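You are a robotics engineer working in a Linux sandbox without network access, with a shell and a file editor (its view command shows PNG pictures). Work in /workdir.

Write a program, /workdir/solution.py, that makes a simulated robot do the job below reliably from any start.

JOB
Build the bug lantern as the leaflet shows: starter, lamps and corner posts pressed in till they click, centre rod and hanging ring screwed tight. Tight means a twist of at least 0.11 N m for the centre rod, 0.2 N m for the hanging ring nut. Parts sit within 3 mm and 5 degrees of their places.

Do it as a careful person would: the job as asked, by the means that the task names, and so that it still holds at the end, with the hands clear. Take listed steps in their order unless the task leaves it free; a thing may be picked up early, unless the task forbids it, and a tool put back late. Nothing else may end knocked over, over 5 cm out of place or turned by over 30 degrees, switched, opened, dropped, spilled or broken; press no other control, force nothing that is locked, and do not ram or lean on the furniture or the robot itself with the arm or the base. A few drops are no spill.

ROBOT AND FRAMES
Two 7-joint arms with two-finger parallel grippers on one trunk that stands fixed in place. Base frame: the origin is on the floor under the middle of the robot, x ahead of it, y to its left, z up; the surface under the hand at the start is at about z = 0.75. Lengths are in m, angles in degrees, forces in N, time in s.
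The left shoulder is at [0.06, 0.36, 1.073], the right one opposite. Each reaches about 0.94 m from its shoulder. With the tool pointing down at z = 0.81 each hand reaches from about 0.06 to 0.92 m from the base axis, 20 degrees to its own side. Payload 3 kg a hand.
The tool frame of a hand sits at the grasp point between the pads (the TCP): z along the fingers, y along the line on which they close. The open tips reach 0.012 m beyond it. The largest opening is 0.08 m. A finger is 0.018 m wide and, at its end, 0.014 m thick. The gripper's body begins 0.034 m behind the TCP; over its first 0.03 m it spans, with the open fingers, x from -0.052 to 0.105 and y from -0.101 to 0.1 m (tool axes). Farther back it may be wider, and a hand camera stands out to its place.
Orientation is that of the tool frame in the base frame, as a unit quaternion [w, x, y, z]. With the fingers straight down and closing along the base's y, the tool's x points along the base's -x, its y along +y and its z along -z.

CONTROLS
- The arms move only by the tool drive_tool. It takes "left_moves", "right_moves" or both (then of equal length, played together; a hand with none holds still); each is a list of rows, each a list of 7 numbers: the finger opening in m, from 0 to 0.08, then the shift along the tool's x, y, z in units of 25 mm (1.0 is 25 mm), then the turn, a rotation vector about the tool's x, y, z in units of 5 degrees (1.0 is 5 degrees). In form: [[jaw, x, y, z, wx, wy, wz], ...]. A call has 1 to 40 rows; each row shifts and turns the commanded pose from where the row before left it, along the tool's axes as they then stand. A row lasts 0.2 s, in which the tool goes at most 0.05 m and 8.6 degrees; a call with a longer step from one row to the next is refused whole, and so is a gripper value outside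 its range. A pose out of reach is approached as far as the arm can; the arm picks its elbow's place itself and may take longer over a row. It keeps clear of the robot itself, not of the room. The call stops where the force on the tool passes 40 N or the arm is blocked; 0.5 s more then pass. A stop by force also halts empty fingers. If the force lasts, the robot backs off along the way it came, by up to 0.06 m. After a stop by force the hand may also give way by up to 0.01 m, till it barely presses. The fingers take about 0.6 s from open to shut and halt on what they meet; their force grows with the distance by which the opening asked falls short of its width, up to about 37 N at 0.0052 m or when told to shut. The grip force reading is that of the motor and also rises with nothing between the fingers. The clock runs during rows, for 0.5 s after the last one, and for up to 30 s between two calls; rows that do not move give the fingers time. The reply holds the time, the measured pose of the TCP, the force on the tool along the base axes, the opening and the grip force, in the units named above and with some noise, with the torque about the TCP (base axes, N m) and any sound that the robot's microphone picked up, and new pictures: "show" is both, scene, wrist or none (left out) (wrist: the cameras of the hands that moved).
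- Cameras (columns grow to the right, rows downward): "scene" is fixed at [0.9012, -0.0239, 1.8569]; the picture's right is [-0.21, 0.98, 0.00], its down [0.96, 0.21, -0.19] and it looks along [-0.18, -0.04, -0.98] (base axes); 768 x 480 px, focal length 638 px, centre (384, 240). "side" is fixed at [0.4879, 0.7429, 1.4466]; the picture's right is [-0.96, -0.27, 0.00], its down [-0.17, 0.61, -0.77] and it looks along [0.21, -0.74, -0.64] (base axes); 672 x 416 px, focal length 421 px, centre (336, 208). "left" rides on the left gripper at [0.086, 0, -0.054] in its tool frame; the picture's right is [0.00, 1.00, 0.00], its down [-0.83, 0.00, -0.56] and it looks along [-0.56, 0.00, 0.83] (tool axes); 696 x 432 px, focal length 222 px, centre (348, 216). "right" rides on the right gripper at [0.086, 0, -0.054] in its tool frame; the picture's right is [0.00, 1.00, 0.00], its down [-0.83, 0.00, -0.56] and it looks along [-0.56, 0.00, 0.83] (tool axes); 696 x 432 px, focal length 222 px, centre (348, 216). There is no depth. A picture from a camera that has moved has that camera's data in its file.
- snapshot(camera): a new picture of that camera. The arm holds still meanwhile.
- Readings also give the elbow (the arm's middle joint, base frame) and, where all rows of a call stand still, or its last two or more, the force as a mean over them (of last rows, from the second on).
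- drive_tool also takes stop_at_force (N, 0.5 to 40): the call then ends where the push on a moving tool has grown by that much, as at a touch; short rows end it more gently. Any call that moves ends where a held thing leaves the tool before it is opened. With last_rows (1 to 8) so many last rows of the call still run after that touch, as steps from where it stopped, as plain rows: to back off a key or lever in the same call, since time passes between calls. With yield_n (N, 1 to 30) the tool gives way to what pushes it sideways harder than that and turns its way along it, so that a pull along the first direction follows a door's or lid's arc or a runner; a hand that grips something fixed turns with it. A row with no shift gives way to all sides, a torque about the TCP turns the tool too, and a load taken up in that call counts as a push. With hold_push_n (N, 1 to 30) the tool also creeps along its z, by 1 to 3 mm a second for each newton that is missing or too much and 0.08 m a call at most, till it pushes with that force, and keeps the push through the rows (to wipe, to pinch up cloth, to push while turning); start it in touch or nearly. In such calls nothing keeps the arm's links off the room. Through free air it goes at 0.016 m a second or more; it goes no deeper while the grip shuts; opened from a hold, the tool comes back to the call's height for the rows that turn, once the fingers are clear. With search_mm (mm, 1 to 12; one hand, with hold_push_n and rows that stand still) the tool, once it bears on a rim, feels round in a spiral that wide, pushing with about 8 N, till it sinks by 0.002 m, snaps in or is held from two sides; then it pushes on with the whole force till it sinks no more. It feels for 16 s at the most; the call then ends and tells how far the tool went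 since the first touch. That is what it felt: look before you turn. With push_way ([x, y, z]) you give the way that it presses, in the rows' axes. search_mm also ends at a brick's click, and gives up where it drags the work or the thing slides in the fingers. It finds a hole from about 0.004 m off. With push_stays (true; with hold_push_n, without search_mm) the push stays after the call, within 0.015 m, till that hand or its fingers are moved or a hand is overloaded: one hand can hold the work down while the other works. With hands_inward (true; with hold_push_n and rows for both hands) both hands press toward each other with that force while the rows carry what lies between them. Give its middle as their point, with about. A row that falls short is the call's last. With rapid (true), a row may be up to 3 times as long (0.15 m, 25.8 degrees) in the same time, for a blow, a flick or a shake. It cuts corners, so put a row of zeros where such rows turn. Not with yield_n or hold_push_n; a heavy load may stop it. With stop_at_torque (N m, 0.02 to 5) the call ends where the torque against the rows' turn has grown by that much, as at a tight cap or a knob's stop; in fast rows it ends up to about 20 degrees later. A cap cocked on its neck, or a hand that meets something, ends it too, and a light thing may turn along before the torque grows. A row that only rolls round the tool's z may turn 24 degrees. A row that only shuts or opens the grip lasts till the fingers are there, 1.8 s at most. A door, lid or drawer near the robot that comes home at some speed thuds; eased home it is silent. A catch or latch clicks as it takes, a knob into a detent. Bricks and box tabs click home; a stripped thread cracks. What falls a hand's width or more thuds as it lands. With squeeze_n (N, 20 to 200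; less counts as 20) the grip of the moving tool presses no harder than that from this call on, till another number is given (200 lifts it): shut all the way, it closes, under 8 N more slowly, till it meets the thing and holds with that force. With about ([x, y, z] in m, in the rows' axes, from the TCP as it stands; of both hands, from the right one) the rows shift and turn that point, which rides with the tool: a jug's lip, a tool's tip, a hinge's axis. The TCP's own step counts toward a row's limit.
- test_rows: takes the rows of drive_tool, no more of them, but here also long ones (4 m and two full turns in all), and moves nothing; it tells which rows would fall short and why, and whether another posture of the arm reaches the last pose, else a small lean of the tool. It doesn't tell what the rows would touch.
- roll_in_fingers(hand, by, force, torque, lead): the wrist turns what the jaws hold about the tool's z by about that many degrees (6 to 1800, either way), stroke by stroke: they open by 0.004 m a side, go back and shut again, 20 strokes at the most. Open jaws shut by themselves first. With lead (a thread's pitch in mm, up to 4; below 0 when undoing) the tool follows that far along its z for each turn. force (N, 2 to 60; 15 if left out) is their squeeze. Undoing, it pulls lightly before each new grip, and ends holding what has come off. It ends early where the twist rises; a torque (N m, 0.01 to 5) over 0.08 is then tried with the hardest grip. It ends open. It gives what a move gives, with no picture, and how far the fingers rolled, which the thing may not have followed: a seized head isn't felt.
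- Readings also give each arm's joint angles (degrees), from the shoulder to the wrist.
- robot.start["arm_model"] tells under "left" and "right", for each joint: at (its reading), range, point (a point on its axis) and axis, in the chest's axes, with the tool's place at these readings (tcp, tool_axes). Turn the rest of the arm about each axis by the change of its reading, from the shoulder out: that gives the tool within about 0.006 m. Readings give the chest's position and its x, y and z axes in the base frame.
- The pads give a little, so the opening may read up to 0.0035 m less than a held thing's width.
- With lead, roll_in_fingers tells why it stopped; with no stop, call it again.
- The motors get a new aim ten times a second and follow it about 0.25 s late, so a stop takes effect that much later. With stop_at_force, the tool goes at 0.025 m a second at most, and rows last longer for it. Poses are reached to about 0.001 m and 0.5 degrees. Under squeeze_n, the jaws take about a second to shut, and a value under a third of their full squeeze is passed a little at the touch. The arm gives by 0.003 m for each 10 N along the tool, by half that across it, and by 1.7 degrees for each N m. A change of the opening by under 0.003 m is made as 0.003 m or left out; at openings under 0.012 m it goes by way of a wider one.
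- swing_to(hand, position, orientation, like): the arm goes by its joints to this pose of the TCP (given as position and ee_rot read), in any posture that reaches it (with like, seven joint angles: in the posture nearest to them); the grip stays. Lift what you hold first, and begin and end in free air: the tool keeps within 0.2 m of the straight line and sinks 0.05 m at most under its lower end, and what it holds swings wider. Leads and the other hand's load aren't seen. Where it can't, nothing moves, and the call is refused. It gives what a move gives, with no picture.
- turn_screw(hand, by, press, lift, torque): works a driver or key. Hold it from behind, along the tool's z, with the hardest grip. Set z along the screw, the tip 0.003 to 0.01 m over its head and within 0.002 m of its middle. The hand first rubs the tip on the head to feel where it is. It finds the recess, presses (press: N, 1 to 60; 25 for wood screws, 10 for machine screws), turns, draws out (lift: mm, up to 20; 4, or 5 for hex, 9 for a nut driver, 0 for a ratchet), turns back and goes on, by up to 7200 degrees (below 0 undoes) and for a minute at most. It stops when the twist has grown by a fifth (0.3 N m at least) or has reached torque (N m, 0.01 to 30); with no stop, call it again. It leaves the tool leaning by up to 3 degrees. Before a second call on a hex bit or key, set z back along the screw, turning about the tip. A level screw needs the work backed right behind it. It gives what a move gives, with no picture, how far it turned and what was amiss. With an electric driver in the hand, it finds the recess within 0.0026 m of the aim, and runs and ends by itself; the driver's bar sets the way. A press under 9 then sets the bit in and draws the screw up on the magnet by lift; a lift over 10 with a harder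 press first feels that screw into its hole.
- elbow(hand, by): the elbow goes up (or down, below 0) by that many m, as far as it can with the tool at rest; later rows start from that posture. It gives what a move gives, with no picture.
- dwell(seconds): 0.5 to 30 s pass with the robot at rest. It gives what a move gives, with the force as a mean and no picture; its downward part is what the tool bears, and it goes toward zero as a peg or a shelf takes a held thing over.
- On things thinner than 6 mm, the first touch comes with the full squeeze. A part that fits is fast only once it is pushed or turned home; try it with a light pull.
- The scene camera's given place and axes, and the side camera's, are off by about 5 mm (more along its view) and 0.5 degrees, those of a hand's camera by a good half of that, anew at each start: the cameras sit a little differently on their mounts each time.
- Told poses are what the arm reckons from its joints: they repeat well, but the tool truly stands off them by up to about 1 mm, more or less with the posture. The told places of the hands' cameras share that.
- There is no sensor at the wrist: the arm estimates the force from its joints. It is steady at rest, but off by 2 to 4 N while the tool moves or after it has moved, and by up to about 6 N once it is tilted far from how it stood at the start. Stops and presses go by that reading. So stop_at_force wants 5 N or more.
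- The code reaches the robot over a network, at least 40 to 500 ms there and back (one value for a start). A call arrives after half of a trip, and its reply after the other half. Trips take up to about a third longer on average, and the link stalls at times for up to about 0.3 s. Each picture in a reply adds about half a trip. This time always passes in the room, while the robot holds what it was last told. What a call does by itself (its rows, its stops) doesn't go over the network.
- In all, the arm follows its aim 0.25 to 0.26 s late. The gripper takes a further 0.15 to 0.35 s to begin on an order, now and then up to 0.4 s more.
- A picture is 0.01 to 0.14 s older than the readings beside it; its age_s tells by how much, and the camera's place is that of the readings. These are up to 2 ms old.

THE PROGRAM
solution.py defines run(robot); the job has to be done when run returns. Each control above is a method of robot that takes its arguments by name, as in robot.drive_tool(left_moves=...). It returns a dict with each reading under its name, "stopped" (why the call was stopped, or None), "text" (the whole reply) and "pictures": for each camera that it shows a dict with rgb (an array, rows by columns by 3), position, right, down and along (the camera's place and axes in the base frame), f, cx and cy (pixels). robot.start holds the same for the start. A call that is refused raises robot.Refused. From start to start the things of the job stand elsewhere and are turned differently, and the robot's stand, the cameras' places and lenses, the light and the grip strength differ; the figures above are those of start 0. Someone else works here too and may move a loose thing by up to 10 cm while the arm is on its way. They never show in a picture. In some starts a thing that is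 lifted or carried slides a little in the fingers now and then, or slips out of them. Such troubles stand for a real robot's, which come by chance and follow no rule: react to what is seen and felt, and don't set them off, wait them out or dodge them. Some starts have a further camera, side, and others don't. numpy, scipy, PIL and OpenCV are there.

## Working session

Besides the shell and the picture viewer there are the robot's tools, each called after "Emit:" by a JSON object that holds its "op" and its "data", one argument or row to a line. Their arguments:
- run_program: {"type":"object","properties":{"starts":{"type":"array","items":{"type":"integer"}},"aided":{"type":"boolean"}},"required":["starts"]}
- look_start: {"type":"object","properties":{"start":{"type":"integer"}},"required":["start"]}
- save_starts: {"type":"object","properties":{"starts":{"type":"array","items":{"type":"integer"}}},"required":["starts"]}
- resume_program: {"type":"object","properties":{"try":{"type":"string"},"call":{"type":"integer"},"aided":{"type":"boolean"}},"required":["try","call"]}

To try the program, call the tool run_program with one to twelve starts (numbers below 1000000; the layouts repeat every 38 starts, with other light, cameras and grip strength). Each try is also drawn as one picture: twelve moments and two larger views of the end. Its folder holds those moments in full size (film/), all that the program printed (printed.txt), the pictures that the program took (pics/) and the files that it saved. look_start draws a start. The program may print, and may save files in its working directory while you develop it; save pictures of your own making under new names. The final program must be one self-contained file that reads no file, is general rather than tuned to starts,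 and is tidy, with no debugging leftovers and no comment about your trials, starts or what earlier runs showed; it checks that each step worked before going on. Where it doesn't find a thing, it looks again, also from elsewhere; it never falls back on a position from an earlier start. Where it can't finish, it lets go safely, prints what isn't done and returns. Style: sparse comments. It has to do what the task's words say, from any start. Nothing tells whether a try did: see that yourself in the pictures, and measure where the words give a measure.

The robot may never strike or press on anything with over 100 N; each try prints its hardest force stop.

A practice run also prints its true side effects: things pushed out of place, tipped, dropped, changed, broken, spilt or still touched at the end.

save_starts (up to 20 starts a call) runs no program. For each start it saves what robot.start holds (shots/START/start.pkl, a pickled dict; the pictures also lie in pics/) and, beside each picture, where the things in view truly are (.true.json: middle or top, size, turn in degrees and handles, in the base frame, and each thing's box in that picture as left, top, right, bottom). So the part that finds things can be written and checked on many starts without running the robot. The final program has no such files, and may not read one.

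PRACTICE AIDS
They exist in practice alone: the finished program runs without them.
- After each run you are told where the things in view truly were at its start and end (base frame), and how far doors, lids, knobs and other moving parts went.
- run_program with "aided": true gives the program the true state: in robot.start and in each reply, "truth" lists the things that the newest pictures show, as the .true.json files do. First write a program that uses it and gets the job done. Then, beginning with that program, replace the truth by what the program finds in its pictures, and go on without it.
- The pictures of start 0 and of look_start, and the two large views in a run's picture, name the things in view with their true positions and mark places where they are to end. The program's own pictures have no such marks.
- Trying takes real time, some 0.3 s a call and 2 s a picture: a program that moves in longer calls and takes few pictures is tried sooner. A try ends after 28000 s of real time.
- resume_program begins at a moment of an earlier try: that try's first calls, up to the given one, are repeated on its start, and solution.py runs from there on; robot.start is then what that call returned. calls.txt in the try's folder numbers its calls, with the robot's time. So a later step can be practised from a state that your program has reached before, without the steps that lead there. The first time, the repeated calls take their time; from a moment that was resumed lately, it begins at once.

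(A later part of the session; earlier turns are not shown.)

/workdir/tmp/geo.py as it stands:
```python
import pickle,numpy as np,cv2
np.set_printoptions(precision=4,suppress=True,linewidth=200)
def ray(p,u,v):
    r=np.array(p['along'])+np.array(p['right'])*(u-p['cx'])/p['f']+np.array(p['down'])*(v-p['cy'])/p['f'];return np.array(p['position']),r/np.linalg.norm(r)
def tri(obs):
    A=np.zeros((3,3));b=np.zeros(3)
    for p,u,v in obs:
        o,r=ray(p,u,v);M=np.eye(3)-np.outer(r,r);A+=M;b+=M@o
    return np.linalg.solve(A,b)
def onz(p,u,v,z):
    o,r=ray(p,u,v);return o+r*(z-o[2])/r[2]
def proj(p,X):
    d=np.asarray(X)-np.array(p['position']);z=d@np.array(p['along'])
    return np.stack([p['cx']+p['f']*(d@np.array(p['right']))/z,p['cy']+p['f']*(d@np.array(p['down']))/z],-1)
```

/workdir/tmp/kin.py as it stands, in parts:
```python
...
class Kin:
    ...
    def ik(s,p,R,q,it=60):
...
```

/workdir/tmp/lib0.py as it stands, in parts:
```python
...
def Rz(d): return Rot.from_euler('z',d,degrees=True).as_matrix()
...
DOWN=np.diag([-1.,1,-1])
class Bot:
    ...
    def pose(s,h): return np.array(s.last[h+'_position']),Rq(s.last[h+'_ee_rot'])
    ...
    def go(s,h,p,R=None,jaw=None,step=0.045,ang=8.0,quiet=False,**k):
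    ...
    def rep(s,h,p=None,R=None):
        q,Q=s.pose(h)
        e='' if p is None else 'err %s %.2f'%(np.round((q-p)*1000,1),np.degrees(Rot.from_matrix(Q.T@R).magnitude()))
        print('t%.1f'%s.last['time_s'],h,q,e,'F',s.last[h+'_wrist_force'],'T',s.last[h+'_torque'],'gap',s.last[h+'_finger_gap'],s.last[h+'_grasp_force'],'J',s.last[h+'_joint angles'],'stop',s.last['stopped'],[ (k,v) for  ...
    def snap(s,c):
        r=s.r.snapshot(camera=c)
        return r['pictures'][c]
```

View /workdir/tmp/b.jpg

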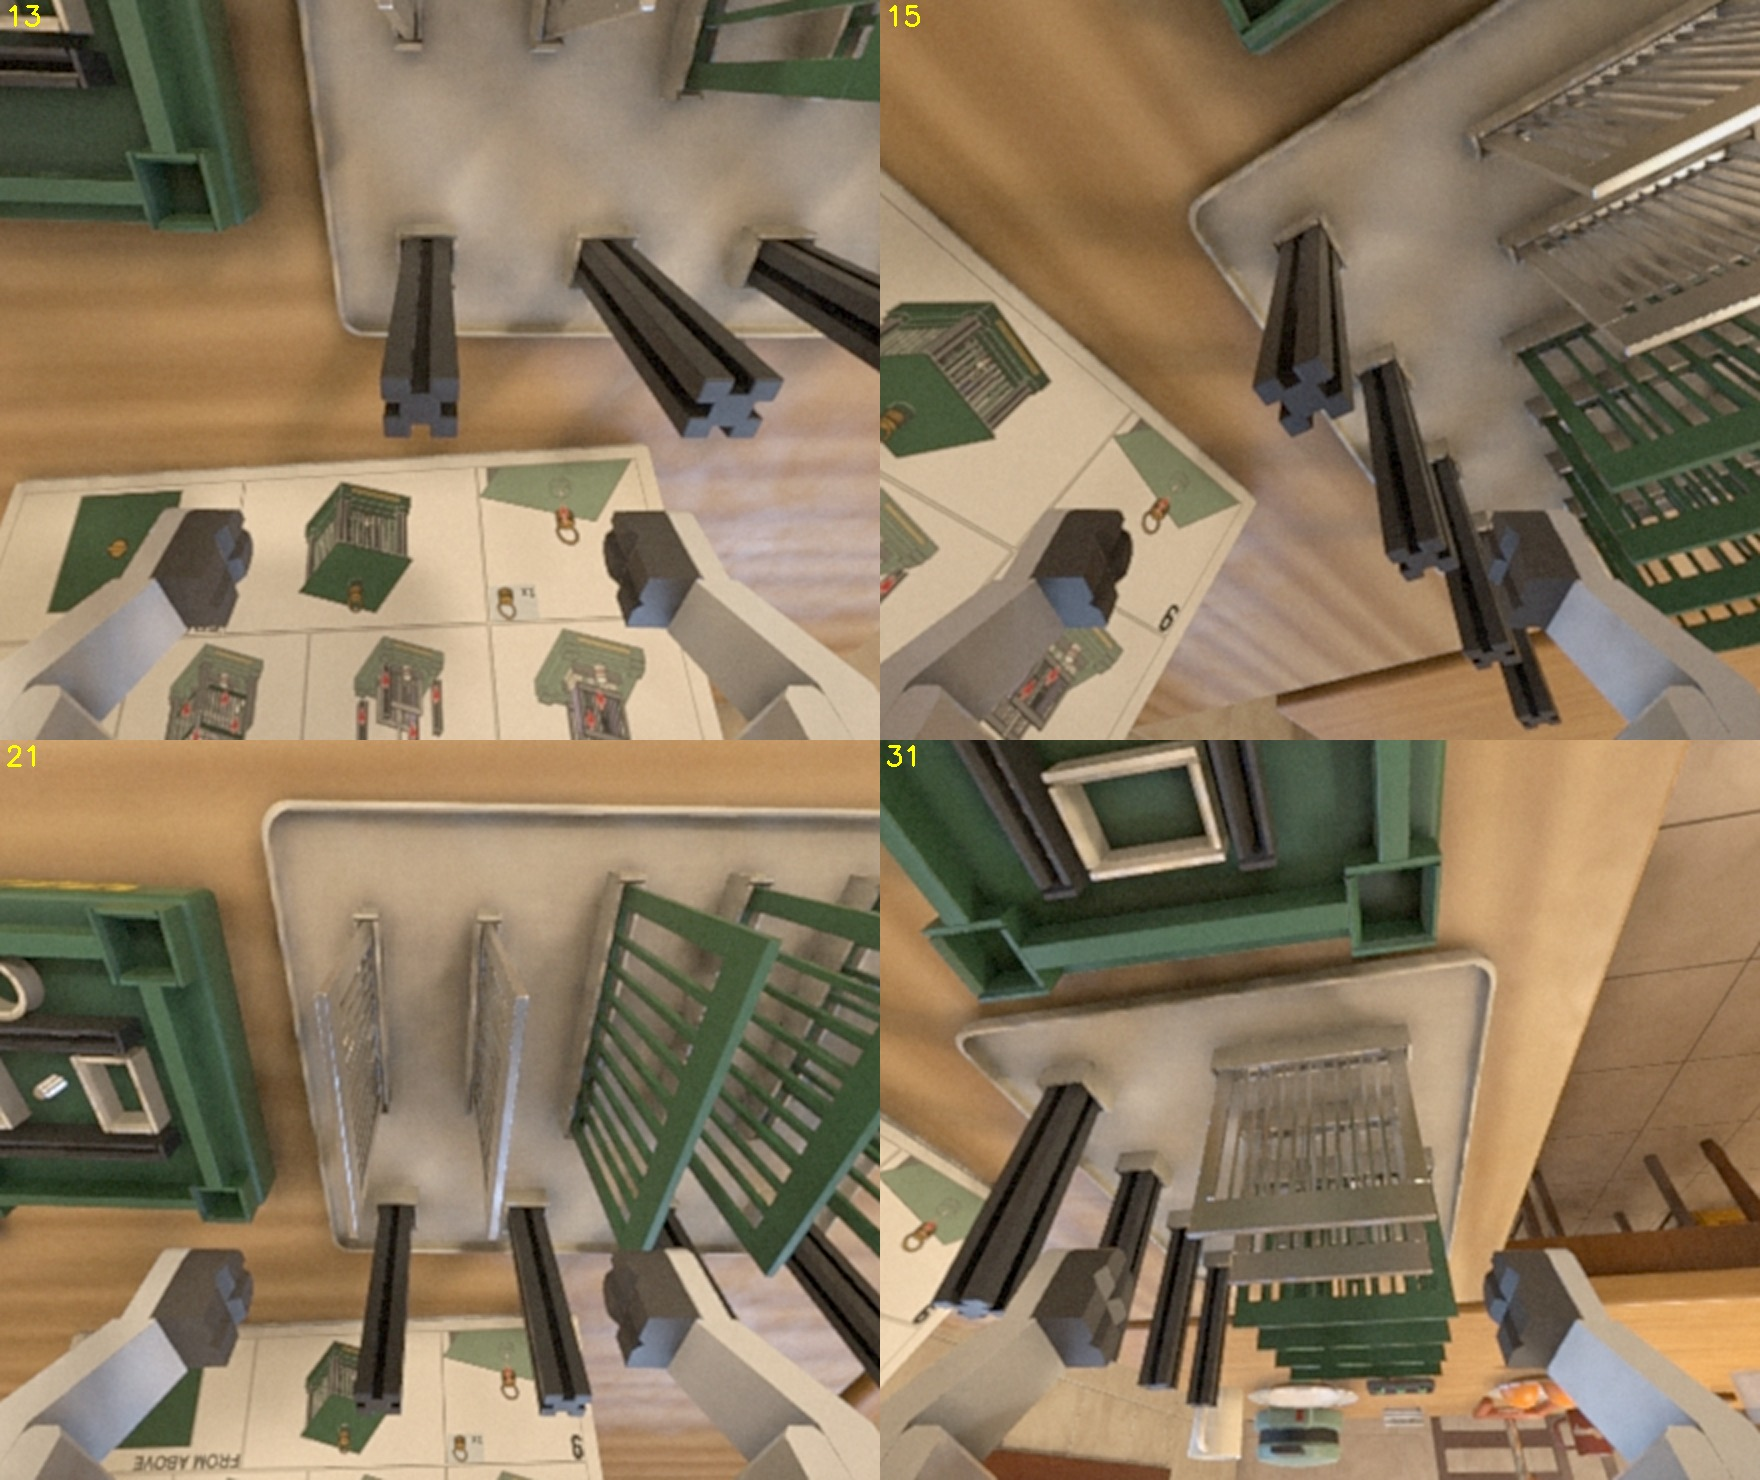

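View /workdir/tmp/a.jpg

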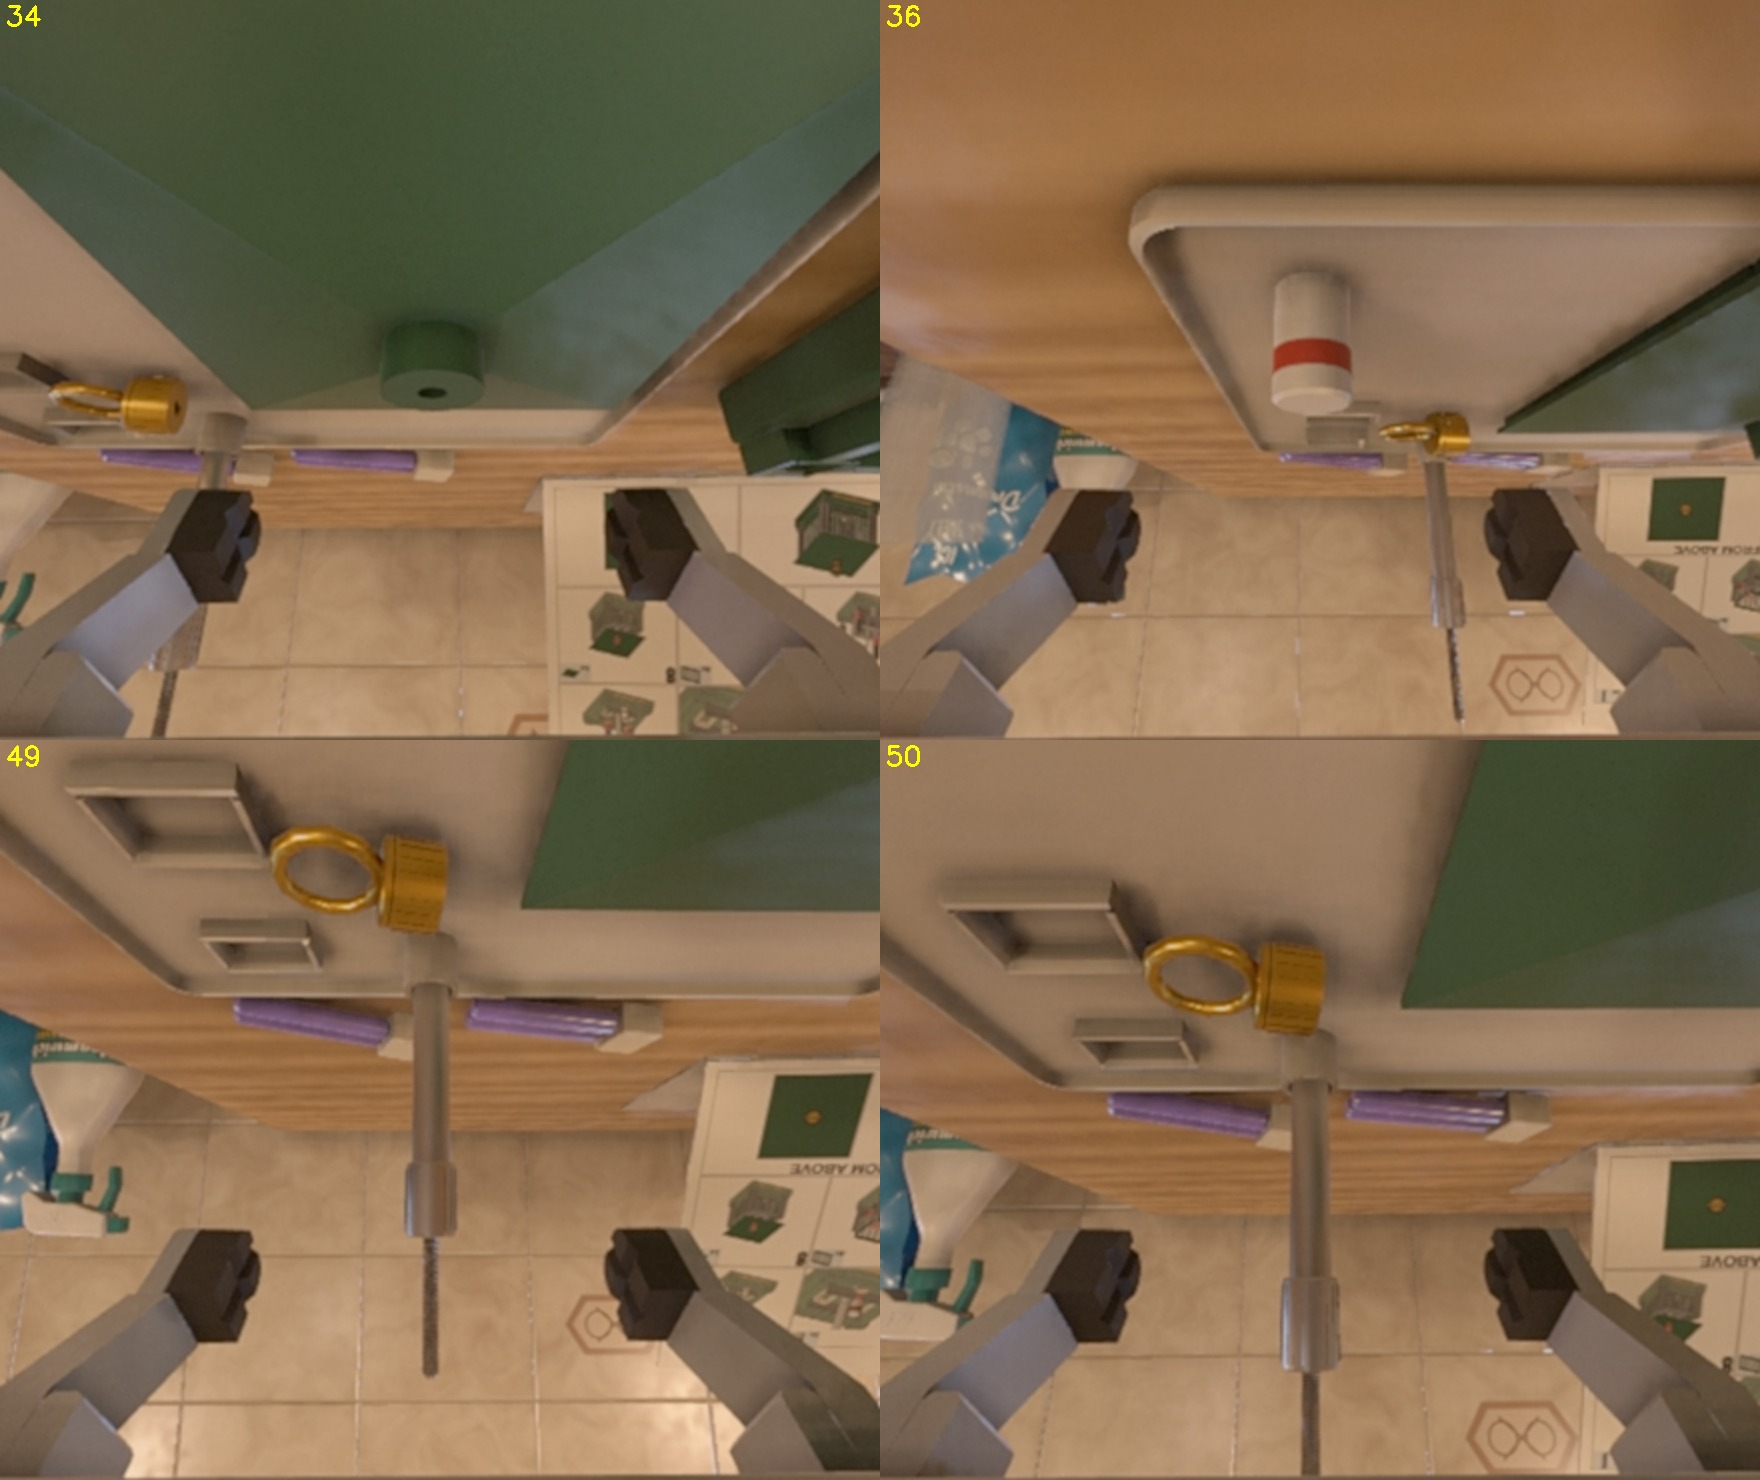

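```bash
cd /workdir; cat > tmp/ba.py <<'E'
exec(open('/workdir/tmp/geo.py').read())
from scipy.spatial.transform import Rotation as Rot
from scipy.optimize import least_squares
import sys
V=pickle.load(open(sys.argv[1],'rb'))
def CR(v): return np.c_[v['right'],v['down'],v['along']]
for h in ('left','right'):
    W=[v for v in V if v['h']==h]
    if not W: continue
    m=np.array([v['R'].T@(v['position']-v['p']) for v in W]);print(h,m.mean(0),m.std(0))
    m=np.array([v['R'].T@CR(v) for v in W]);print(m.mean(0),m.std(0).max(),W[0]['f'])
    sift=cv2.SIFT_create(1500,contrastThreshold=0.02)
    F=[]
    for v in W:
        g=cv2.cvtColor(v['rgb'],cv2.COLOR_RGB2GRAY);g2=cv2.resize(g,None,fx=2,fy=2,interpolation=cv2.INTER_CUBIC)
        mask=np.full(g2.shape,255,np.uint8);mask[530:,:]=0
        k,d=sift.detectAndCompute(g2,mask);F.append((np.array([p.pt for p in k])/2-0.25-0.125,d))
    M=[]
    for i in range(len(W)):
        for j in range(i+1,len(W)):
            if np.linalg.norm(W[i]['position']-W[j]['position'])<0.02: continue
            ms=cv2.BFMatcher().knnMatch(F[i][1],F[j][1],k=2)
            n=0
            for a,b in ms:
                if a.distance<0.7*b.distance:
                    u=F[i][0][a.queryIdx];w=F[j][0][a.trainIdx]
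                    X=tri([(W[i],*u),(W[j],*w)])
                    if 0.7<X[2]<1.05 and np.linalg.norm(proj(W[i],X)-u)<8 and np.linalg.norm(proj(W[j],X)-w)<8 and (X-W[i]['position'])@W[i]['along']>0.05: M.append((i,j,*u,*w))
    M=np.array(M);print(len(M))
    I=M[:,0].astype(int);J=M[:,1].astype(int)
    C=np.array([CR(v) for v in W]);P=np.array([v['position'] for v in W]);f=W[0]['f']
    def res(x):
        x=np.r_[x,np.zeros(10-len(x))]
        Cn=C@Rot.from_rotvec(x[3:6]).as_matrix();Pn=P+C@x[:3]
        def r(K,uv):
            n=(uv-[348+x[8],216+x[9]])/(f*(1+x[6]));n=n*(1+x[7]*(n**2).sum(1))[:,None]
            d=np.c_[n,np.ones(len(n))];return np.einsum('nij,nj->ni',Cn[K],d)
        a=r(I,M[:,2:4]);b=r(J,M[:,4:6]);t=Pn[J]-Pn[I]
        na=np.einsum('nji,nj->ni',Cn[I],np.cross(t,b));nb=np.einsum('nji,nj->ni',Cn[J],np.cross(t,a))
        return f*(a*np.cross(t,b)).sum(1)/np.sqrt((na[:,:2]**2).sum(1)+(nb[:,:2]**2).sum(1))
    for n in (6,8,10):
        s=least_squares(res,np.zeros(n),loss='cauchy',f_scale=0.4,x_scale=np.r_[[1e-3]*8,1,1][:n])
        print(n,'mm',s.x[:3]*1000,'deg',np.degrees(s.x[3:6]),s.x[6:],'med',np.median(abs(s.fun)),np.median(abs(res(np.zeros(6)))))
E
time python3 tmp/ba.py runs/005_start3/views.pkl
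```

```text
left [ 0.0864  0.0003 -0.0543] [0.0004 0.0006 0.0005]
[[ 0.0001 -0.8272 -0.5619]
 [ 1.     -0.0009  0.0015]
 [-0.0018 -0.5619  0.8272]] 0.002130173242081935 222.4
1517
6 mm [ 0.8872 -0.5503  4.7958] deg [ 0.0631  0.3709 -0.2895] [] med 0.9461586499507435 1.9288888793393595
8 mm [ 1.4904 -0.3162  4.1292] deg [ 0.0853  0.1855 -0.275 ] [-0.0001 -0.0048] med 0.9591840433502137 1.9288888793393595
10 mm [0.9255 0.0748 2.4947] deg [-0.3184  0.1162 -0.2694] [ 0.0074 -0.0057 -1.1089  2.0991] med 0.9369409092203012 1.9288888793393595
right [ 0.0877 -0.0013 -0.0532] [0.0005 0.0006 0.0004]
[[-0.0012 -0.8267 -0.5626]
 [ 1.     -0.002   0.0008]
 [-0.0018 -0.5626  0.8267]] 0.001953505573462127 222.4
1187
6 mm [1.6293 5.1359 2.1959] deg [-0.1614  0.316   0.0952] [] med 0.3007754156448467 0.5823436776870557
8 mm [0.694  4.8394 1.195 ] deg [-0.1168  0.4328  0.1063] [ 0.0014 -0.0031] med 0.2950474824958572 0.5823436776870557
10 mm [0.4221 4.4737 1.1009] deg [-0.017   0.3638  0.0927] [ 0.0028 -0.0024 -0.7098 -0.6564] med 0.2877113761151634 0.5823436776870557
real	0m40.485s
user	0m47.326s
sys	0m7.281s
```

```bash
cd /workdir; cat tmp/lib0.py tmp/kin.py > solution.py; cat >> solution.py <<'E'
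import time
def run(robot):
    b=Bot(robot);h='left'
    print('start',robot.start['left_position'],robot.start['pictures']['left']['position'])
    b.go('right',[0.5,-0.35,1.05],DOWN)
    for p,R in (([0.68,0.1,0.95],DOWN),([0.70,0.05,0.87],Rz(-60)@DOWN)):
        b.go(h,p,R)
        for i in range(4):
            t=time.time();b.last=robot.dwell(seconds=0.5);b.rep(h,np.array(p),R)
        for i in range(3):
            t=time.time();c=b.snap(h);q,Q=b.pose(h);print(time.time()-t,c['position'],c['along'],c['age_s'],Q.T@(c['position']-q))
        for i in range(3):
            b.last=robot.drive_tool(left_moves=[[0.08,0,0,0,0,0,0]]);b.rep(h,np.array(p),R)
        for i in range(4):
            b.last=robot.drive_tool(left_moves=[[0.08,0.02,0,0,0,0,0]]);b.rep(h,np.array(p),R)
        for i in range(3):
            b.go(h,p,R)
        b.last=robot.drive_tool(left_moves=[[0.08,0,0,0,0,0,0]]*3,show='wrist');b.rep(h,np.array(p),R)
        c=b.last['pictures'][h];q,Q=b.pose(h);print(c['position'],Q.T@(c['position']-q))
        print(b.last['text'])
    print(robot.test_rows(left_moves=[[0.08,-12,0,0,0,0,0]]))
    for g in (0.05,0.03,0.01,0.005,0.0):
        b.last=robot.drive_tool(left_moves=[[g,0,0,0,0,0,0]],show='wrist');b.rep(h)
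    print(b.last['truth'][:2])
E
```

```text
(no output)
```

Emit:
{"op": "run_program", "data": {
  "starts": [3],
  "aided": true
}}

```text
start 3: the program ran to its end; ended at 50 s after 45 calls; force stops 0; side effects: none; picture: runs/006_start3/film.png
truly, at the start (base frame, m): bug lantern base middle [0.693, 0.056, 0.773], turned -91.0 degrees; guard panel middle [0.668, 0.458, 0.806], turned 0.0 degrees; guard panel middle [0.668, 0.408, 0.806], turned 0.0 degrees; guard panel middle [0.668, 0.358, 0.806], turned 0.0 degrees; guard panel middle [0.668, 0.308, 0.806], turned 0.0 degrees; wire grid middle [0.668, 0.254, 0.804], turned 0.0 degrees; wire grid middle [0.668, 0.204, 0.804], turned 0.0 degrees; lantern roof middle [0.685, -0.162, 0.772], turned 0.0 degrees; corner post middle [0.795, 0.21, 0.814], turned 0.0 degrees; corner post middle [0.795, 0.29, 0.814], turned 0.0 degrees; corner post middle [0.795, 0.37, 0.814], turned 0.0 degrees; corner post middle [0.795, 0.45, 0.814], turned 0.0 degrees; violet lamp middle [0.874, -0.203, 0.758], turned -99.0 degrees; violet lamp middle [0.879, -0.329, 0.758], turned -112.0 degrees; lamp starter middle [0.62, -0.355, 0.771], turned 0.0 degrees; centre rod middle [0.805, -0.275, 0.834], turned 0.0 degrees
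truly, at the end (base frame, m): bug lantern base middle [0.693, 0.056, 0.773], turned -91.0 degrees; guard panel middle [0.668, 0.458, 0.806], turned 0.0 degrees; guard panel middle [0.668, 0.408, 0.806], turned 0.0 degrees; guard panel middle [0.668, 0.358, 0.806], turned 0.0 degrees; guard panel middle [0.668, 0.308, 0.806], turned 0.0 degrees; wire grid middle [0.668, 0.254, 0.804], turned 0.0 degrees; wire grid middle [0.668, 0.204, 0.804], turned 0.0 degrees; lantern roof middle [0.685, -0.162, 0.772], turned 0.0 degrees; corner post middle [0.795, 0.21, 0.814], turned 0.0 degrees; corner post middle [0.795, 0.29, 0.814], turned 0.0 degrees; corner post middle [0.795, 0.37, 0.814], turned 0.0 degrees; corner post middle [0.795, 0.45, 0.814], turned 0.0 degrees; violet lamp middle [0.874, -0.203, 0.758], turned -99.0 degrees; violet lamp middle [0.879, -0.329, 0.758], turned -112.0 degrees; lamp starter middle [0.62, -0.355, 0.771], turned 0.0 degrees; centre rod middle [0.805, -0.275, 0.834], turned 0.0 degrees
: 0, 'foot_top_z': [0.754, 0.854]}, {'name': 'wire grid', 'centre': [0.668, 0.204, 0.804], 'size': [0.09, 0.003, 0.1], 'yaw': 0.0, 'tilt': 0, 'foot_top_z': [0.754, 0.854]}, {'name': 'lantern roof', 'centre': [0.685, -0.162, 0.772], 'size': [0.168, 0.168, 0.036], 'yaw': 0.0, 'tilt': 0, 'foot_top_z': [0.754, 0.79]}, {'name': 'corner post', 'centre': [0.795, 0.21, 0.814], 'size': [0.02, 0.02, 0.12], 'yaw': 0.0, 'tilt': 0, 'foot_top_z': [0.754, 0.874]}, {'name': 'corner post', 'centre': [0.795, 0.29, 0.814], 'size': [0.02, 0.02, 0.12], 'yaw': 0.0, 'tilt': 0, 'foot_top_z': [0.754, 0.874]}, {'name': 'corner post', 'centre': [0.795, 0.37, 0.814], 'size': [0.02, 0.02, 0.12], 'yaw': 0.0, 'tilt': 0, 'foot_top_z': [0.754, 0.874]}, {'name': 'corner post', 'centre': [0.795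, 0.45, 0.814], 'size': [0.02, 0.02, 0.12], 'yaw': 0.0, 'tilt': 0, 'foot_top_z': [0.754, 0.874]}, {'name': 'violet lamp', 'centre': [0.874, -0.203, 0.758], 'size': [0.018, 0.032, 0.105], 'yaw': -99.0, 'tilt': 92, 'foot_top_z': [0.747, 0.769]}, {'name': 'violet lamp', 'centre': [0.879, -0.329, 0.758], 'size': [0.018, 0.032, 0.105], 'yaw': -112.0, 'tilt': 92, 'foot_top_z': [0.747, 0.769]}, {'name': 'lamp starter', 'centre': [0.62, -0.355, 0.771], 'size': [0.021, 0.021, 0.034], 'yaw': 0.0, 'tilt': 0, 'foot_top_z': [0.754, 0.788]}, {'name': 'centre rod', 'centre': [0.805, -0.275, 0.834], 'size': [0.018, 0.018, 0.16], 'yaw': 0.0, 'tilt': 0, 'foot_top_z': [0.754, 0.914]}], 'pictures': {}}
t43.8 left [0.6997 0.0506 0.8702]  F [0.2, -0.9, 1.5] T [0.04, -0.16, -0.1] gap 0.05 0.1 J [9.6, 44.0, 20.4, 86.4, -17.9, 53.2, -24.4] stop None []
t45.3 left [0.6997 0.0506 0.8702]  F [0.3, -0.8, 1.3] T [0.04, -0.17, -0.09] gap 0.0299 0.0 J [9.6, 44.0, 20.4, 86.4, -17.9, 53.2, -24.4] stop None []
t46.9 left [0.6997 0.0506 0.8702]  F [0.3, -1.0, 1.3] T [0.06, -0.17, -0.09] gap 0.01 0.1 J [9.6, 44.0, 20.4, 86.4, -17.9, 53.2, -24.4] stop None []
t48.4 left [0.6997 0.0506 0.8702]  F [0.3, -0.9, 1.5] T [0.05, -0.16, -0.09] gap 0.0049 0.0 J [9.6, 44.0, 20.4, 86.4, -17.9, 53.2, -24.4] stop None []
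t49.7 left [0.6997 0.0506 0.8702]  F [0.3, -1.0, 1.4] T [0.06, -0.17, -0.09] gap 0.0 33.6 J [9.6, 44.0, 20.4, 86.4, -17.9, 53.2, -24.4] stop None []
[{'name': 'bug lantern base', 'centre': [0.693, 0.056, 0.773], 'size': [0.164, 0.164, 0.046], 'yaw': -91.0, 'tilt': 0, 'foot_top_z': [0.75, 0.796]}, {'name': 'guard panel', 'centre': [0.668, 0.458, 0.806], 'size': [0.12, 0.003, 0.104], 'yaw': 0.0, 'tilt': 0, 'foot_top_z': [0.754, 0.858]}]
```

```bash
cd /workdir; cut -c1-260 runs/006*/printed.txt | sed 's/J \[.*\] stop/stop/'
```

```text
start [0.5065, 0.3293, 1.0217] [0.4196 0.3298 1.076 ]
t1.8 right [ 0.5002 -0.3495  1.0503] err [0.2 0.5 0.3] 0.23 F [0.1, 0.7, 0.9] T [-0.29, 0.1, -0.07] gap 0.0801 0.0 stop None []
t4.0 left [0.6804 0.0994 0.9496] err [ 0.4 -0.6 -0.4] 0.26 F [-1.2, -1.1, 1.6] T [0.08, -0.16, -0.05] gap 0.0801 0.1 stop None []
t5.3 left [0.6798 0.0997 0.9498] err [-0.2 -0.3 -0.2] 0.28 F [0.5, -1.6, 1.4] T [0.2, 0.0, -0.05] gap 0.0801 0.0 stop None []
t6.6 left [0.6798 0.0997 0.9498] err [-0.2 -0.3 -0.2] 0.28 F [0.2, -1.4, 1.3] T [0.18, -0.02, -0.05] gap 0.0801 0.1 stop None []
t7.9 left [0.6798 0.0997 0.9498] err [-0.2 -0.3 -0.2] 0.28 F [0.3, -1.5, 1.3] T [0.19, -0.02, -0.04] gap 0.0801 0.2 stop None []
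t9.2 left [0.6798 0.0996 0.9498] err [-0.2 -0.4 -0.2] 0.28 F [0.3, -1.6, 1.4] T [0.2, -0.01, -0.05] gap 0.0801 0.0 stop None []
2.318423271179199 [0.5929 0.1002 1.004 ] [ 0.5652  0.0023 -0.8249] 0.022 [ 0.08668364  0.00053516 -0.05454603]
2.1514480113983154 [0.5929 0.1002 1.004 ] [ 0.5652  0.0023 -0.8249] 0.039 [ 0.08668364  0.00053516 -0.05454603]
2.282315969467163 [0.5929 0.1002 1.004 ] [ 0.5652  0.0022 -0.8249] 0.037 [ 0.08668364  0.00053516 -0.05454603]
t11.4 left [0.6798 0.0997 0.9498] err [-0.2 -0.3 -0.2] 0.28 F [0.4, -1.5, 1.4] T [0.19, 0.0, -0.06] gap 0.0801 0.0 stop None []
t12.5 left [0.6798 0.0996 0.9498] err [-0.2 -0.4 -0.2] 0.28 F [0.2, -1.6, 1.5] T [0.21, -0.02, -0.05] gap 0.0801 0.1 stop None []
t13.5 left [0.6798 0.0996 0.9498] err [-0.2 -0.4 -0.2] 0.28 F [0.3, -1.5, 1.5] T [0.2, -0.01, -0.06] gap 0.0801 0.0 stop None []
t14.4 left [0.6798 0.0997 0.9498] err [-0.2 -0.3 -0.2] 0.28 F [0.1, -1.6, 1.3] T [0.2, -0.03, -0.06] gap 0.0801 0.0 stop None []
t15.4 left [0.6786 0.0995 0.9499] err [-1.4 -0.5 -0.1] 0.28 F [0.2, -1.6, 1.6] T [0.2, -0.05, -0.07] gap 0.0801 0.0 stop None []
t16.4 left [0.6786 0.0996 0.9497] err [-1.4 -0.4 -0.3] 0.28 F [0.1, -1.3, 1.5] T [0.17, -0.05, -0.08] gap 0.0801 0.1 stop None []
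t17.4 left [0.6778 0.0993 0.95  ] err [-2.2 -0.7  0. ] 0.28 F [-0.1, -0.7, 2.0] T [0.15, -0.06, -0.08] gap 0.0801 0.1 stop None []
t18.3 left [0.6796 0.1006 0.9497] err [-0.4  0.6 -0.3] 0.36 F [0.0, -0.5, 2.3] T [0.02, -0.07, -0.11] gap 0.0801 0.1 stop None []
t19.4 left [0.6805 0.0996 0.9496] err [ 0.5 -0.4 -0.4] 0.53 F [-0.5, -0.7, 1.7] T [0.03, -0.09, -0.12] gap 0.0801 0.1 stop None []
t20.3 left [0.6803 0.1001 0.951 ] err [0.3 0.1 1. ] 0.32 F [-0.3, -1.7, 1.4] T [0.22, -0.07, -0.08] gap 0.0801 0.0 stop None []
t21.8 left [0.6802 0.1003 0.9508] err [0.2 0.3 0.8] 0.26 F [-0.9, -1.4, 1.4] T [0.21, -0.13, -0.05] gap 0.0801 0.0 stop None []
[0.5935 0.1011 1.0058] [ 0.08692073  0.00062638 -0.05465276]
time_s: 21.8
left_position: [0.6802, 0.1003, 0.9508]
left_ee_rot: [-0.002, 0.001, 1.0, 0.0]
left_wrist_force: [-0.9, -1.4, 1.4]
left_mean force: [-0.93, -1.44, 1.33]
left_torque: [0.21, -0.13, -0.05]
left_finger_gap: 0.0801
left_grasp_force: 0.0
left_joint angles: [12.1, 29.1, 12.4, 96.4, -7.2, 55.6, 26.9]
left_elbow: [0.2762, 0.2961, 1.31]
right_position: [0.5002, -0.3498, 1.0501]
right_ee_rot: [0.0, 0.001, 1.0, 0.0]
right_wrist_force: [1.0, -0.5, 0.7]
right_mean force: [1.24, -0.36, 0.76]
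right_torque: [0.01, 0.14, -0.11]
right_finger_gap: 0.0801
right_grasp_force: 0.1
right_joint angles: [9.3, -17.2, -7.7, 140.4, -2.7, 56.7, 3.5]
right_elbow: [0.0471, -0.3728, 1.399]
left joints allow a turn about the tool's z of: [260.0, -100.0]
chest position: [0.0001, -0.0001, 1.073]
chest axes: [[1.0, 0.0, 0.0], [0.0, 1.0, 0.0], [0.0, 0.0, 1.0]]
t24.3 left [0.6995 0.0494 0.8707] err [-0.5 -0.6  0.7] 0.48 F [1.1, -1.3, 2.9] T [0.13, 0.05, 0.0] gap 0.0801 0.1 stop None []
t25.6 left [0.6994 0.0498 0.87  ] err [-0.6 -0.2  0. ] 0.23 F [1.0, -1.1, 1.6] T [0.15, -0.01, 0.02] gap 0.0801 0.0 stop None []
t26.8 left [0.6994 0.0498 0.8699] err [-0.6 -0.2 -0.1] 0.23 F [1.0, -1.1, 1.6] T [0.15, -0.01, 0.02] gap 0.0801 0.0 stop None []
t28.1 left [0.6994 0.0498 0.8699] err [-0.6 -0.2 -0.1] 0.23 F [0.9, -1.2, 1.5] T [0.15, -0.03, 0.02] gap 0.0801 0.2 stop None []
t29.4 left [0.6994 0.0498 0.8699] err [-0.6 -0.2 -0.1] 0.23 F [1.0, -1.0, 1.5] T [0.14, -0.02, 0.01] gap 0.0801 0.1 stop None []
2.8734073638916016 [0.6563 0.1251 0.9243] [ 0.2793 -0.4872 -0.8275] 0.046 [ 0.08665274  0.00013335 -0.05457421]
2.5551607608795166 [0.6563 0.1251 0.9243] [ 0.2793 -0.4872 -0.8275] 0.033 [ 0.08665274  0.00013335 -0.05457421]
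2.2768032550811768 [0.6563 0.1251 0.9243] [ 0.2793 -0.4872 -0.8274] 0.05 [ 0.08665274  0.00013335 -0.05457421]
t31.7 left [0.6994 0.0498 0.8699] err [-0.6 -0.2 -0.1] 0.23 F [1.0, -1.1, 1.5] T [0.14, -0.03, 0.01] gap 0.0801 0.1 stop None []
t32.6 left [0.6994 0.0498 0.8699] err [-0.6 -0.2 -0.1] 0.23 F [1.0, -1.2, 1.5] T [0.16, -0.02, 0.01] gap 0.0801 0.0 stop None []
t33.6 left [0.6994 0.0498 0.8699] err [-0.6 -0.2 -0.1] 0.23 F [1.1, -1.1, 1.6] T [0.14, -0.01, 0.02] gap 0.0801 0.1 stop None []
t34.6 left [0.6994 0.0498 0.8699] err [-0.6 -0.2 -0.1] 0.23 F [1.1, -1.1, 1.5] T [0.14, -0.01, 0.02] gap 0.0801 0.1 stop None []
t35.6 left [0.6993 0.0508 0.8697] err [-0.7  0.8 -0.3] 0.23 F [0.7, -1.6, 1.6] T [0.2, -0.13, -0.06] gap 0.0801 0.0 stop None []
t36.6 left [0.6993 0.0507 0.8697] err [-0.7  0.7 -0.3] 0.23 F [0.6, -1.8, 1.6] T [0.22, -0.14, -0.07] gap 0.0801 0.1 stop None []
t37.6 left [0.6984 0.0517 0.8695] err [-1.6  1.7 -0.5] 0.23 F [0.7, -1.6, 1.8] T [0.21, -0.13, -0.04] gap 0.0801 0.1 stop None []
t38.6 left [0.7008 0.0495 0.8702] err [ 0.8 -0.5  0.2] 0.48 F [-0.2, -1.8, 2.1] T [0.11, -0.18, -0.09] gap 0.0801 0.1 stop None []
t39.6 left [0.6996 0.0497 0.8701] err [-0.4 -0.3  0.1] 0.26 F [-0.3, -1.4, 1.8] T [0.1, -0.19, -0.08] gap 0.0801 0.1 stop None []
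t40.6 left [0.6997 0.0506 0.8702] err [-0.3  0.6  0.2] 0.41 F [0.3, -0.8, 1.3] T [0.02, -0.16, -0.09] gap 0.0801 0.1 stop None []
t42.0 left [0.6997 0.0506 0.8702] err [-0.3  0.6  0.2] 0.41 F [0.2, -0.9, 1.4] T [0.03, -0.17, -0.09] gap 0.0801 0.1 stop None []
[0.6563 0.1255 0.9251] [ 0.08695813 -0.00011237 -0.05427569]
time_s: 42.0
left_position: [0.6997, 0.0506, 0.8702]
left_ee_rot: [-0.003, 0.5, 0.866, 0.002]
left_wrist_force: [0.2, -0.9, 1.4]
left_mean force: [0.21, -0.9, 1.45]
left_torque: [0.03, -0.17, -0.09]
left_finger_gap: 0.0801
left_grasp_force: 0.1
left_joint angles: [9.6, 44.0, 20.4, 86.4, -17.9, 53.2, -24.4]
left_elbow: [0.326, 0.286, 1.247]
right_position: [0.5002, -0.3498, 1.0501]
right_ee_rot: [0.0, 0.001, 1.0, 0.0]
right_wrist_force: [1.2, -0.3, 0.9]
right_mean force: [1.08, -0.25, 1.04]
right_torque: [0.12, 0.09, -0.03]
right_finger_gap: 0.0801
right_grasp_force: 0.1
right_joint angles: [9.3, -17.2, -7.7, 140.4, -2.7, 56.7, 3.5]
right_elbow: [0.0471, -0.3728, 1.399]
left joints allow a turn about the tool's z of: [200.0, -170.0]
chest position: [0.0001, -0.0001, 1.073]
chest axes: [[1.0, 0.0, 0.0], [0.0, 1.0, 0.0], [0.0, 0.0, 1.0]]
{'stopped': None, 'text': 'left hand would fall short: row 1 (row 1: the arm is stretched; short by 0.187 m and 0.0 degrees; no clear posture reaches the last pose from here)', 'left hand would fall short': 'row 1 (row 1: the arm is stretched; short by 0.187 m
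t43.8 left [0.6997 0.0506 0.8702]  F [0.2, -0.9, 1.5] T [0.04, -0.16, -0.1] gap 0.05 0.1 stop None []
t45.3 left [0.6997 0.0506 0.8702]  F [0.3, -0.8, 1.3] T [0.04, -0.17, -0.09] gap 0.0299 0.0 stop None []
t46.9 left [0.6997 0.0506 0.8702]  F [0.3, -1.0, 1.3] T [0.06, -0.17, -0.09] gap 0.01 0.1 stop None []
t48.4 left [0.6997 0.0506 0.8702]  F [0.3, -0.9, 1.5] T [0.05, -0.16, -0.09] gap 0.0049 0.0 stop None []
t49.7 left [0.6997 0.0506 0.8702]  F [0.3, -1.0, 1.4] T [0.06, -0.17, -0.09] gap 0.0 33.6 stop None []
[{'name': 'bug lantern base', 'centre': [0.693, 0.056, 0.773], 'size': [0.164, 0.164, 0.046], 'yaw': -91.0, 'tilt': 0, 'foot_top_z': [0.75, 0.796]}, {'name': 'guard panel', 'centre': [0.668, 0.458, 0.806], 'size': [0.12, 0.003, 0.104], 'yaw': 0.0, 'tilt': 0, '
```

```bash
cd /workdir; cat > tmp/lib0.py <<'E'
import numpy as np, cv2, pickle, json, time
from scipy.spatial.transform import Rotation as Rot
def Rq(q): return Rot.from_quat([q[1],q[2],q[3],q[0]]).as_matrix()
def Rz(d): return Rot.from_euler('z',d,degrees=True).as_matrix()
def Ry(d): return Rot.from_euler('y',d,degrees=True).as_matrix()
def Rx(d): return Rot.from_euler('x',d,degrees=True).as_matrix()
DOWN=np.diag([-1.,1,-1])
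CAM=np.array([0.086,0,-0.054]);AL=np.array([-0.5625,0,0.8268])
T0=time.time()
class Bot:
    def __init__(s,robot):
        s.r=robot; s.last=robot.start; s.jaw={h:(0.08 if s.last[h+'_grasp_force']<5 else 0.) for h in ('left','right')}; s.log=[]
        s.cmd={h:s.pose(h) for h in s.jaw}
    def pose(s,h): return np.array(s.last[h+'_position']),Rq(s.last[h+'_ee_rot'])
    def rows(s,h,p,R,jaw=None,step=0.045,ang=8.0):
        p0,R0=s.cmd[h]
        if jaw is not None: s.jaw[h]=jaw
        rv=Rot.from_matrix(R0.T@R).as_rotvec()
        n=max(1,int(np.ceil(max(np.linalg.norm(p-p0)/step,np.degrees(np.linalg.norm(rv))/ang))))
        out=[];Rc=R0
        for i in range(n):
            d=Rc.T@(p-p0)/n
            out.append([s.jaw[h],*(d/0.025),*(np.degrees(rv)/n/5)])
            Rc=Rc@Rot.from_rotvec(rv/n).as_matrix()
        s.cmd[h]=(p,R)
        return [[float(v) for v in r] for r in out]
    def go(s,h,p=None,R=None,jaw=None,step=0.045,ang=8.0,quiet=False,still=0,d=None,**k):
        if p is None: p=s.cmd[h][0]+(0 if d is None else np.array(d))
        p=np.array(p,float)
        if R is None: R=s.cmd[h][1]
        rows=s.rows(h,p,R,jaw,step,ang)+[[s.jaw[h],0,0,0,0,0,0]]*still
        for i in range(0,len(rows),40):
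            s.last=s.r.drive_tool(**{h+'_moves':rows[i:i+40]},**k)
            if s.last['stopped']: break
        if not quiet or s.last['stopped']: s.rep(h,p,R)
        if s.last['stopped'] or 'hold_push_n' in k or np.linalg.norm(s.pose(h)[0]-p)>0.005: s.cmd[h]=s.pose(h)
        return s.last
    def rep(s,h,p=None,R=None):
        q,Q=s.pose(h)
        e='' if p is None else 'err %s %.2f'%(np.round((q-p)*1000,1),np.degrees(Rot.from_matrix(Q.T@R).magnitude()))
        std=('position','ee_rot','wrist_force','torque','finger_gap','grasp_force','joint angles','elbow','mean force','axes','z of','time_s','text','truth','pictures','stopped')
        print('w%.0f t%.1f'%(time.time()-T0,s.last['time_s']),h[0],q,e,'F',s.last[h+'_wrist_force'],'T',s.last[h+'_torque'],'gap',s.last[h+'_finger_gap'],s.last[h+'_grasp_force'],s.last['stopped'] or '',{k:v for k,v in s.last.items() if not k.endswith(std)} or '')
    def snap(s,c,tag=''):
        r=s.r.snapshot(camera=c);pic=r['pictures'][c]
        pic.update(tag=tag,h=c,poses={h:s.pose(h) for h in s.jaw},truth=r.get('truth'))
        if c in s.jaw: pic.update(p=s.pose(c)[0],R=s.pose(c)[1],gap=s.last[c+'_finger_gap'],q=s.last[c+'_joint angles'])
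        s.log.append(pic)
        return pic
    def save(s): pickle.dump(s.log,open('views.pkl','wb'))
    def truth(s,name): return [t for t in s.last['truth'] if t['name']==name]
E
cat tmp/lib0.py tmp/kin.py > solution.py; cat >> solution.py <<'E'
def run(robot):
    print('wall',time.strftime('%H:%M:%S'))
    b=Bot(robot);K={h:Kin(robot.start,h) for h in ('left','right')}
    def view(h,tag,tg,yaw,pitch,d,zmin):
        R=Rz(yaw)@Ry(pitch)@DOWN
        while True:
            p=np.array(tg)-R@AL*d-R@CAM
            if p[2]>=zmin:break
            d+=0.005
        q,e=K[h].ik(p,R,np.radians(b.last[h+'_joint angles']))
        if e>0: print('skip',tag,yaw,pitch,p,e);return
        b.go(h,p,R,still=4)
        if not b.last['stopped']: b.snap(h,tag)
    t=b.truth('bug lantern base')[0];B=np.array([*t['centre'][:2],0.78])
    if abs(B[0]-0.693)<0.002:
        b.go('right',[0.5,-0.15,1.05],DOWN,still=3)
        b.go('left',[0.5,0.1,1.12],Rz(-90)@Ry(-56)@DOWN,still=4);b.snap('left','hand')
        b.go('right',R=Rz(90)@DOWN,still=4);b.snap('left','hand')
        b.go('right',[0.5,-0.05,1.085],R=Rz(0)@DOWN,still=4,jaw=0.02);b.snap('left','hand')
        b.go('right',[0.5,-0.05,1.085],R=Rz(90)@DOWN,still=4,jaw=0.02);b.snap('left','hand')
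    b.go('right',[0.5,-0.35,1.05],DOWN,jaw=0.08)
    h='left'
    b.go(h,[B[0]-0.03,B[1]+0.05,1.0],DOWN)
    for yaw,pitch,d,zm in [(0,0,0.2,0.9),(0,0,0.13,0.83),(0,20,0.15,0.84),(0,-25,0.15,0.84),(-45,0,0.18,0.88),(-90,0,0.15,0.85),(-90,30,0.15,0.85),(-135,0,0.18,0.88),(-180,0,0.15,0.84),(-180,30,0.14,0.84),(-180,-25,0.16,0.85),(-90,0,0.22,0.93),(0,0,0.25,0.93),(60,0,0.2,0.9)]:
        view(h,'base',B,yaw,pitch,d,zm)
    b.save()
    R=Rz(t['yaw']+90)@DOWN;P=B+Rz(t['yaw']+90)@[0.0,0.032,0]
    b.go(h,[*P[:2],0.9],R)
    P=B+Rz(t['yaw']+90)@[-0.064,0.064,0]
    b.go(h,[*P[:2],0.9],R,jaw=0.05)
    b.go(h,[*P[:2],0.797],R,stop_at_force=10)
    b.go(h,jaw=0.0,still=3);b.snap(h,'grip')
    b.go(h,d=[-0.062,0,0],step=0.01);print(b.truth('bug lantern base'))
    b.go(h,jaw=0.05,still=3)
    b.go(h,d=[0,0,0.15]);b.snap('scene')
    b.save()
    print('wall',time.strftime('%H:%M:%S'))
E
```

```text
(no output)
```

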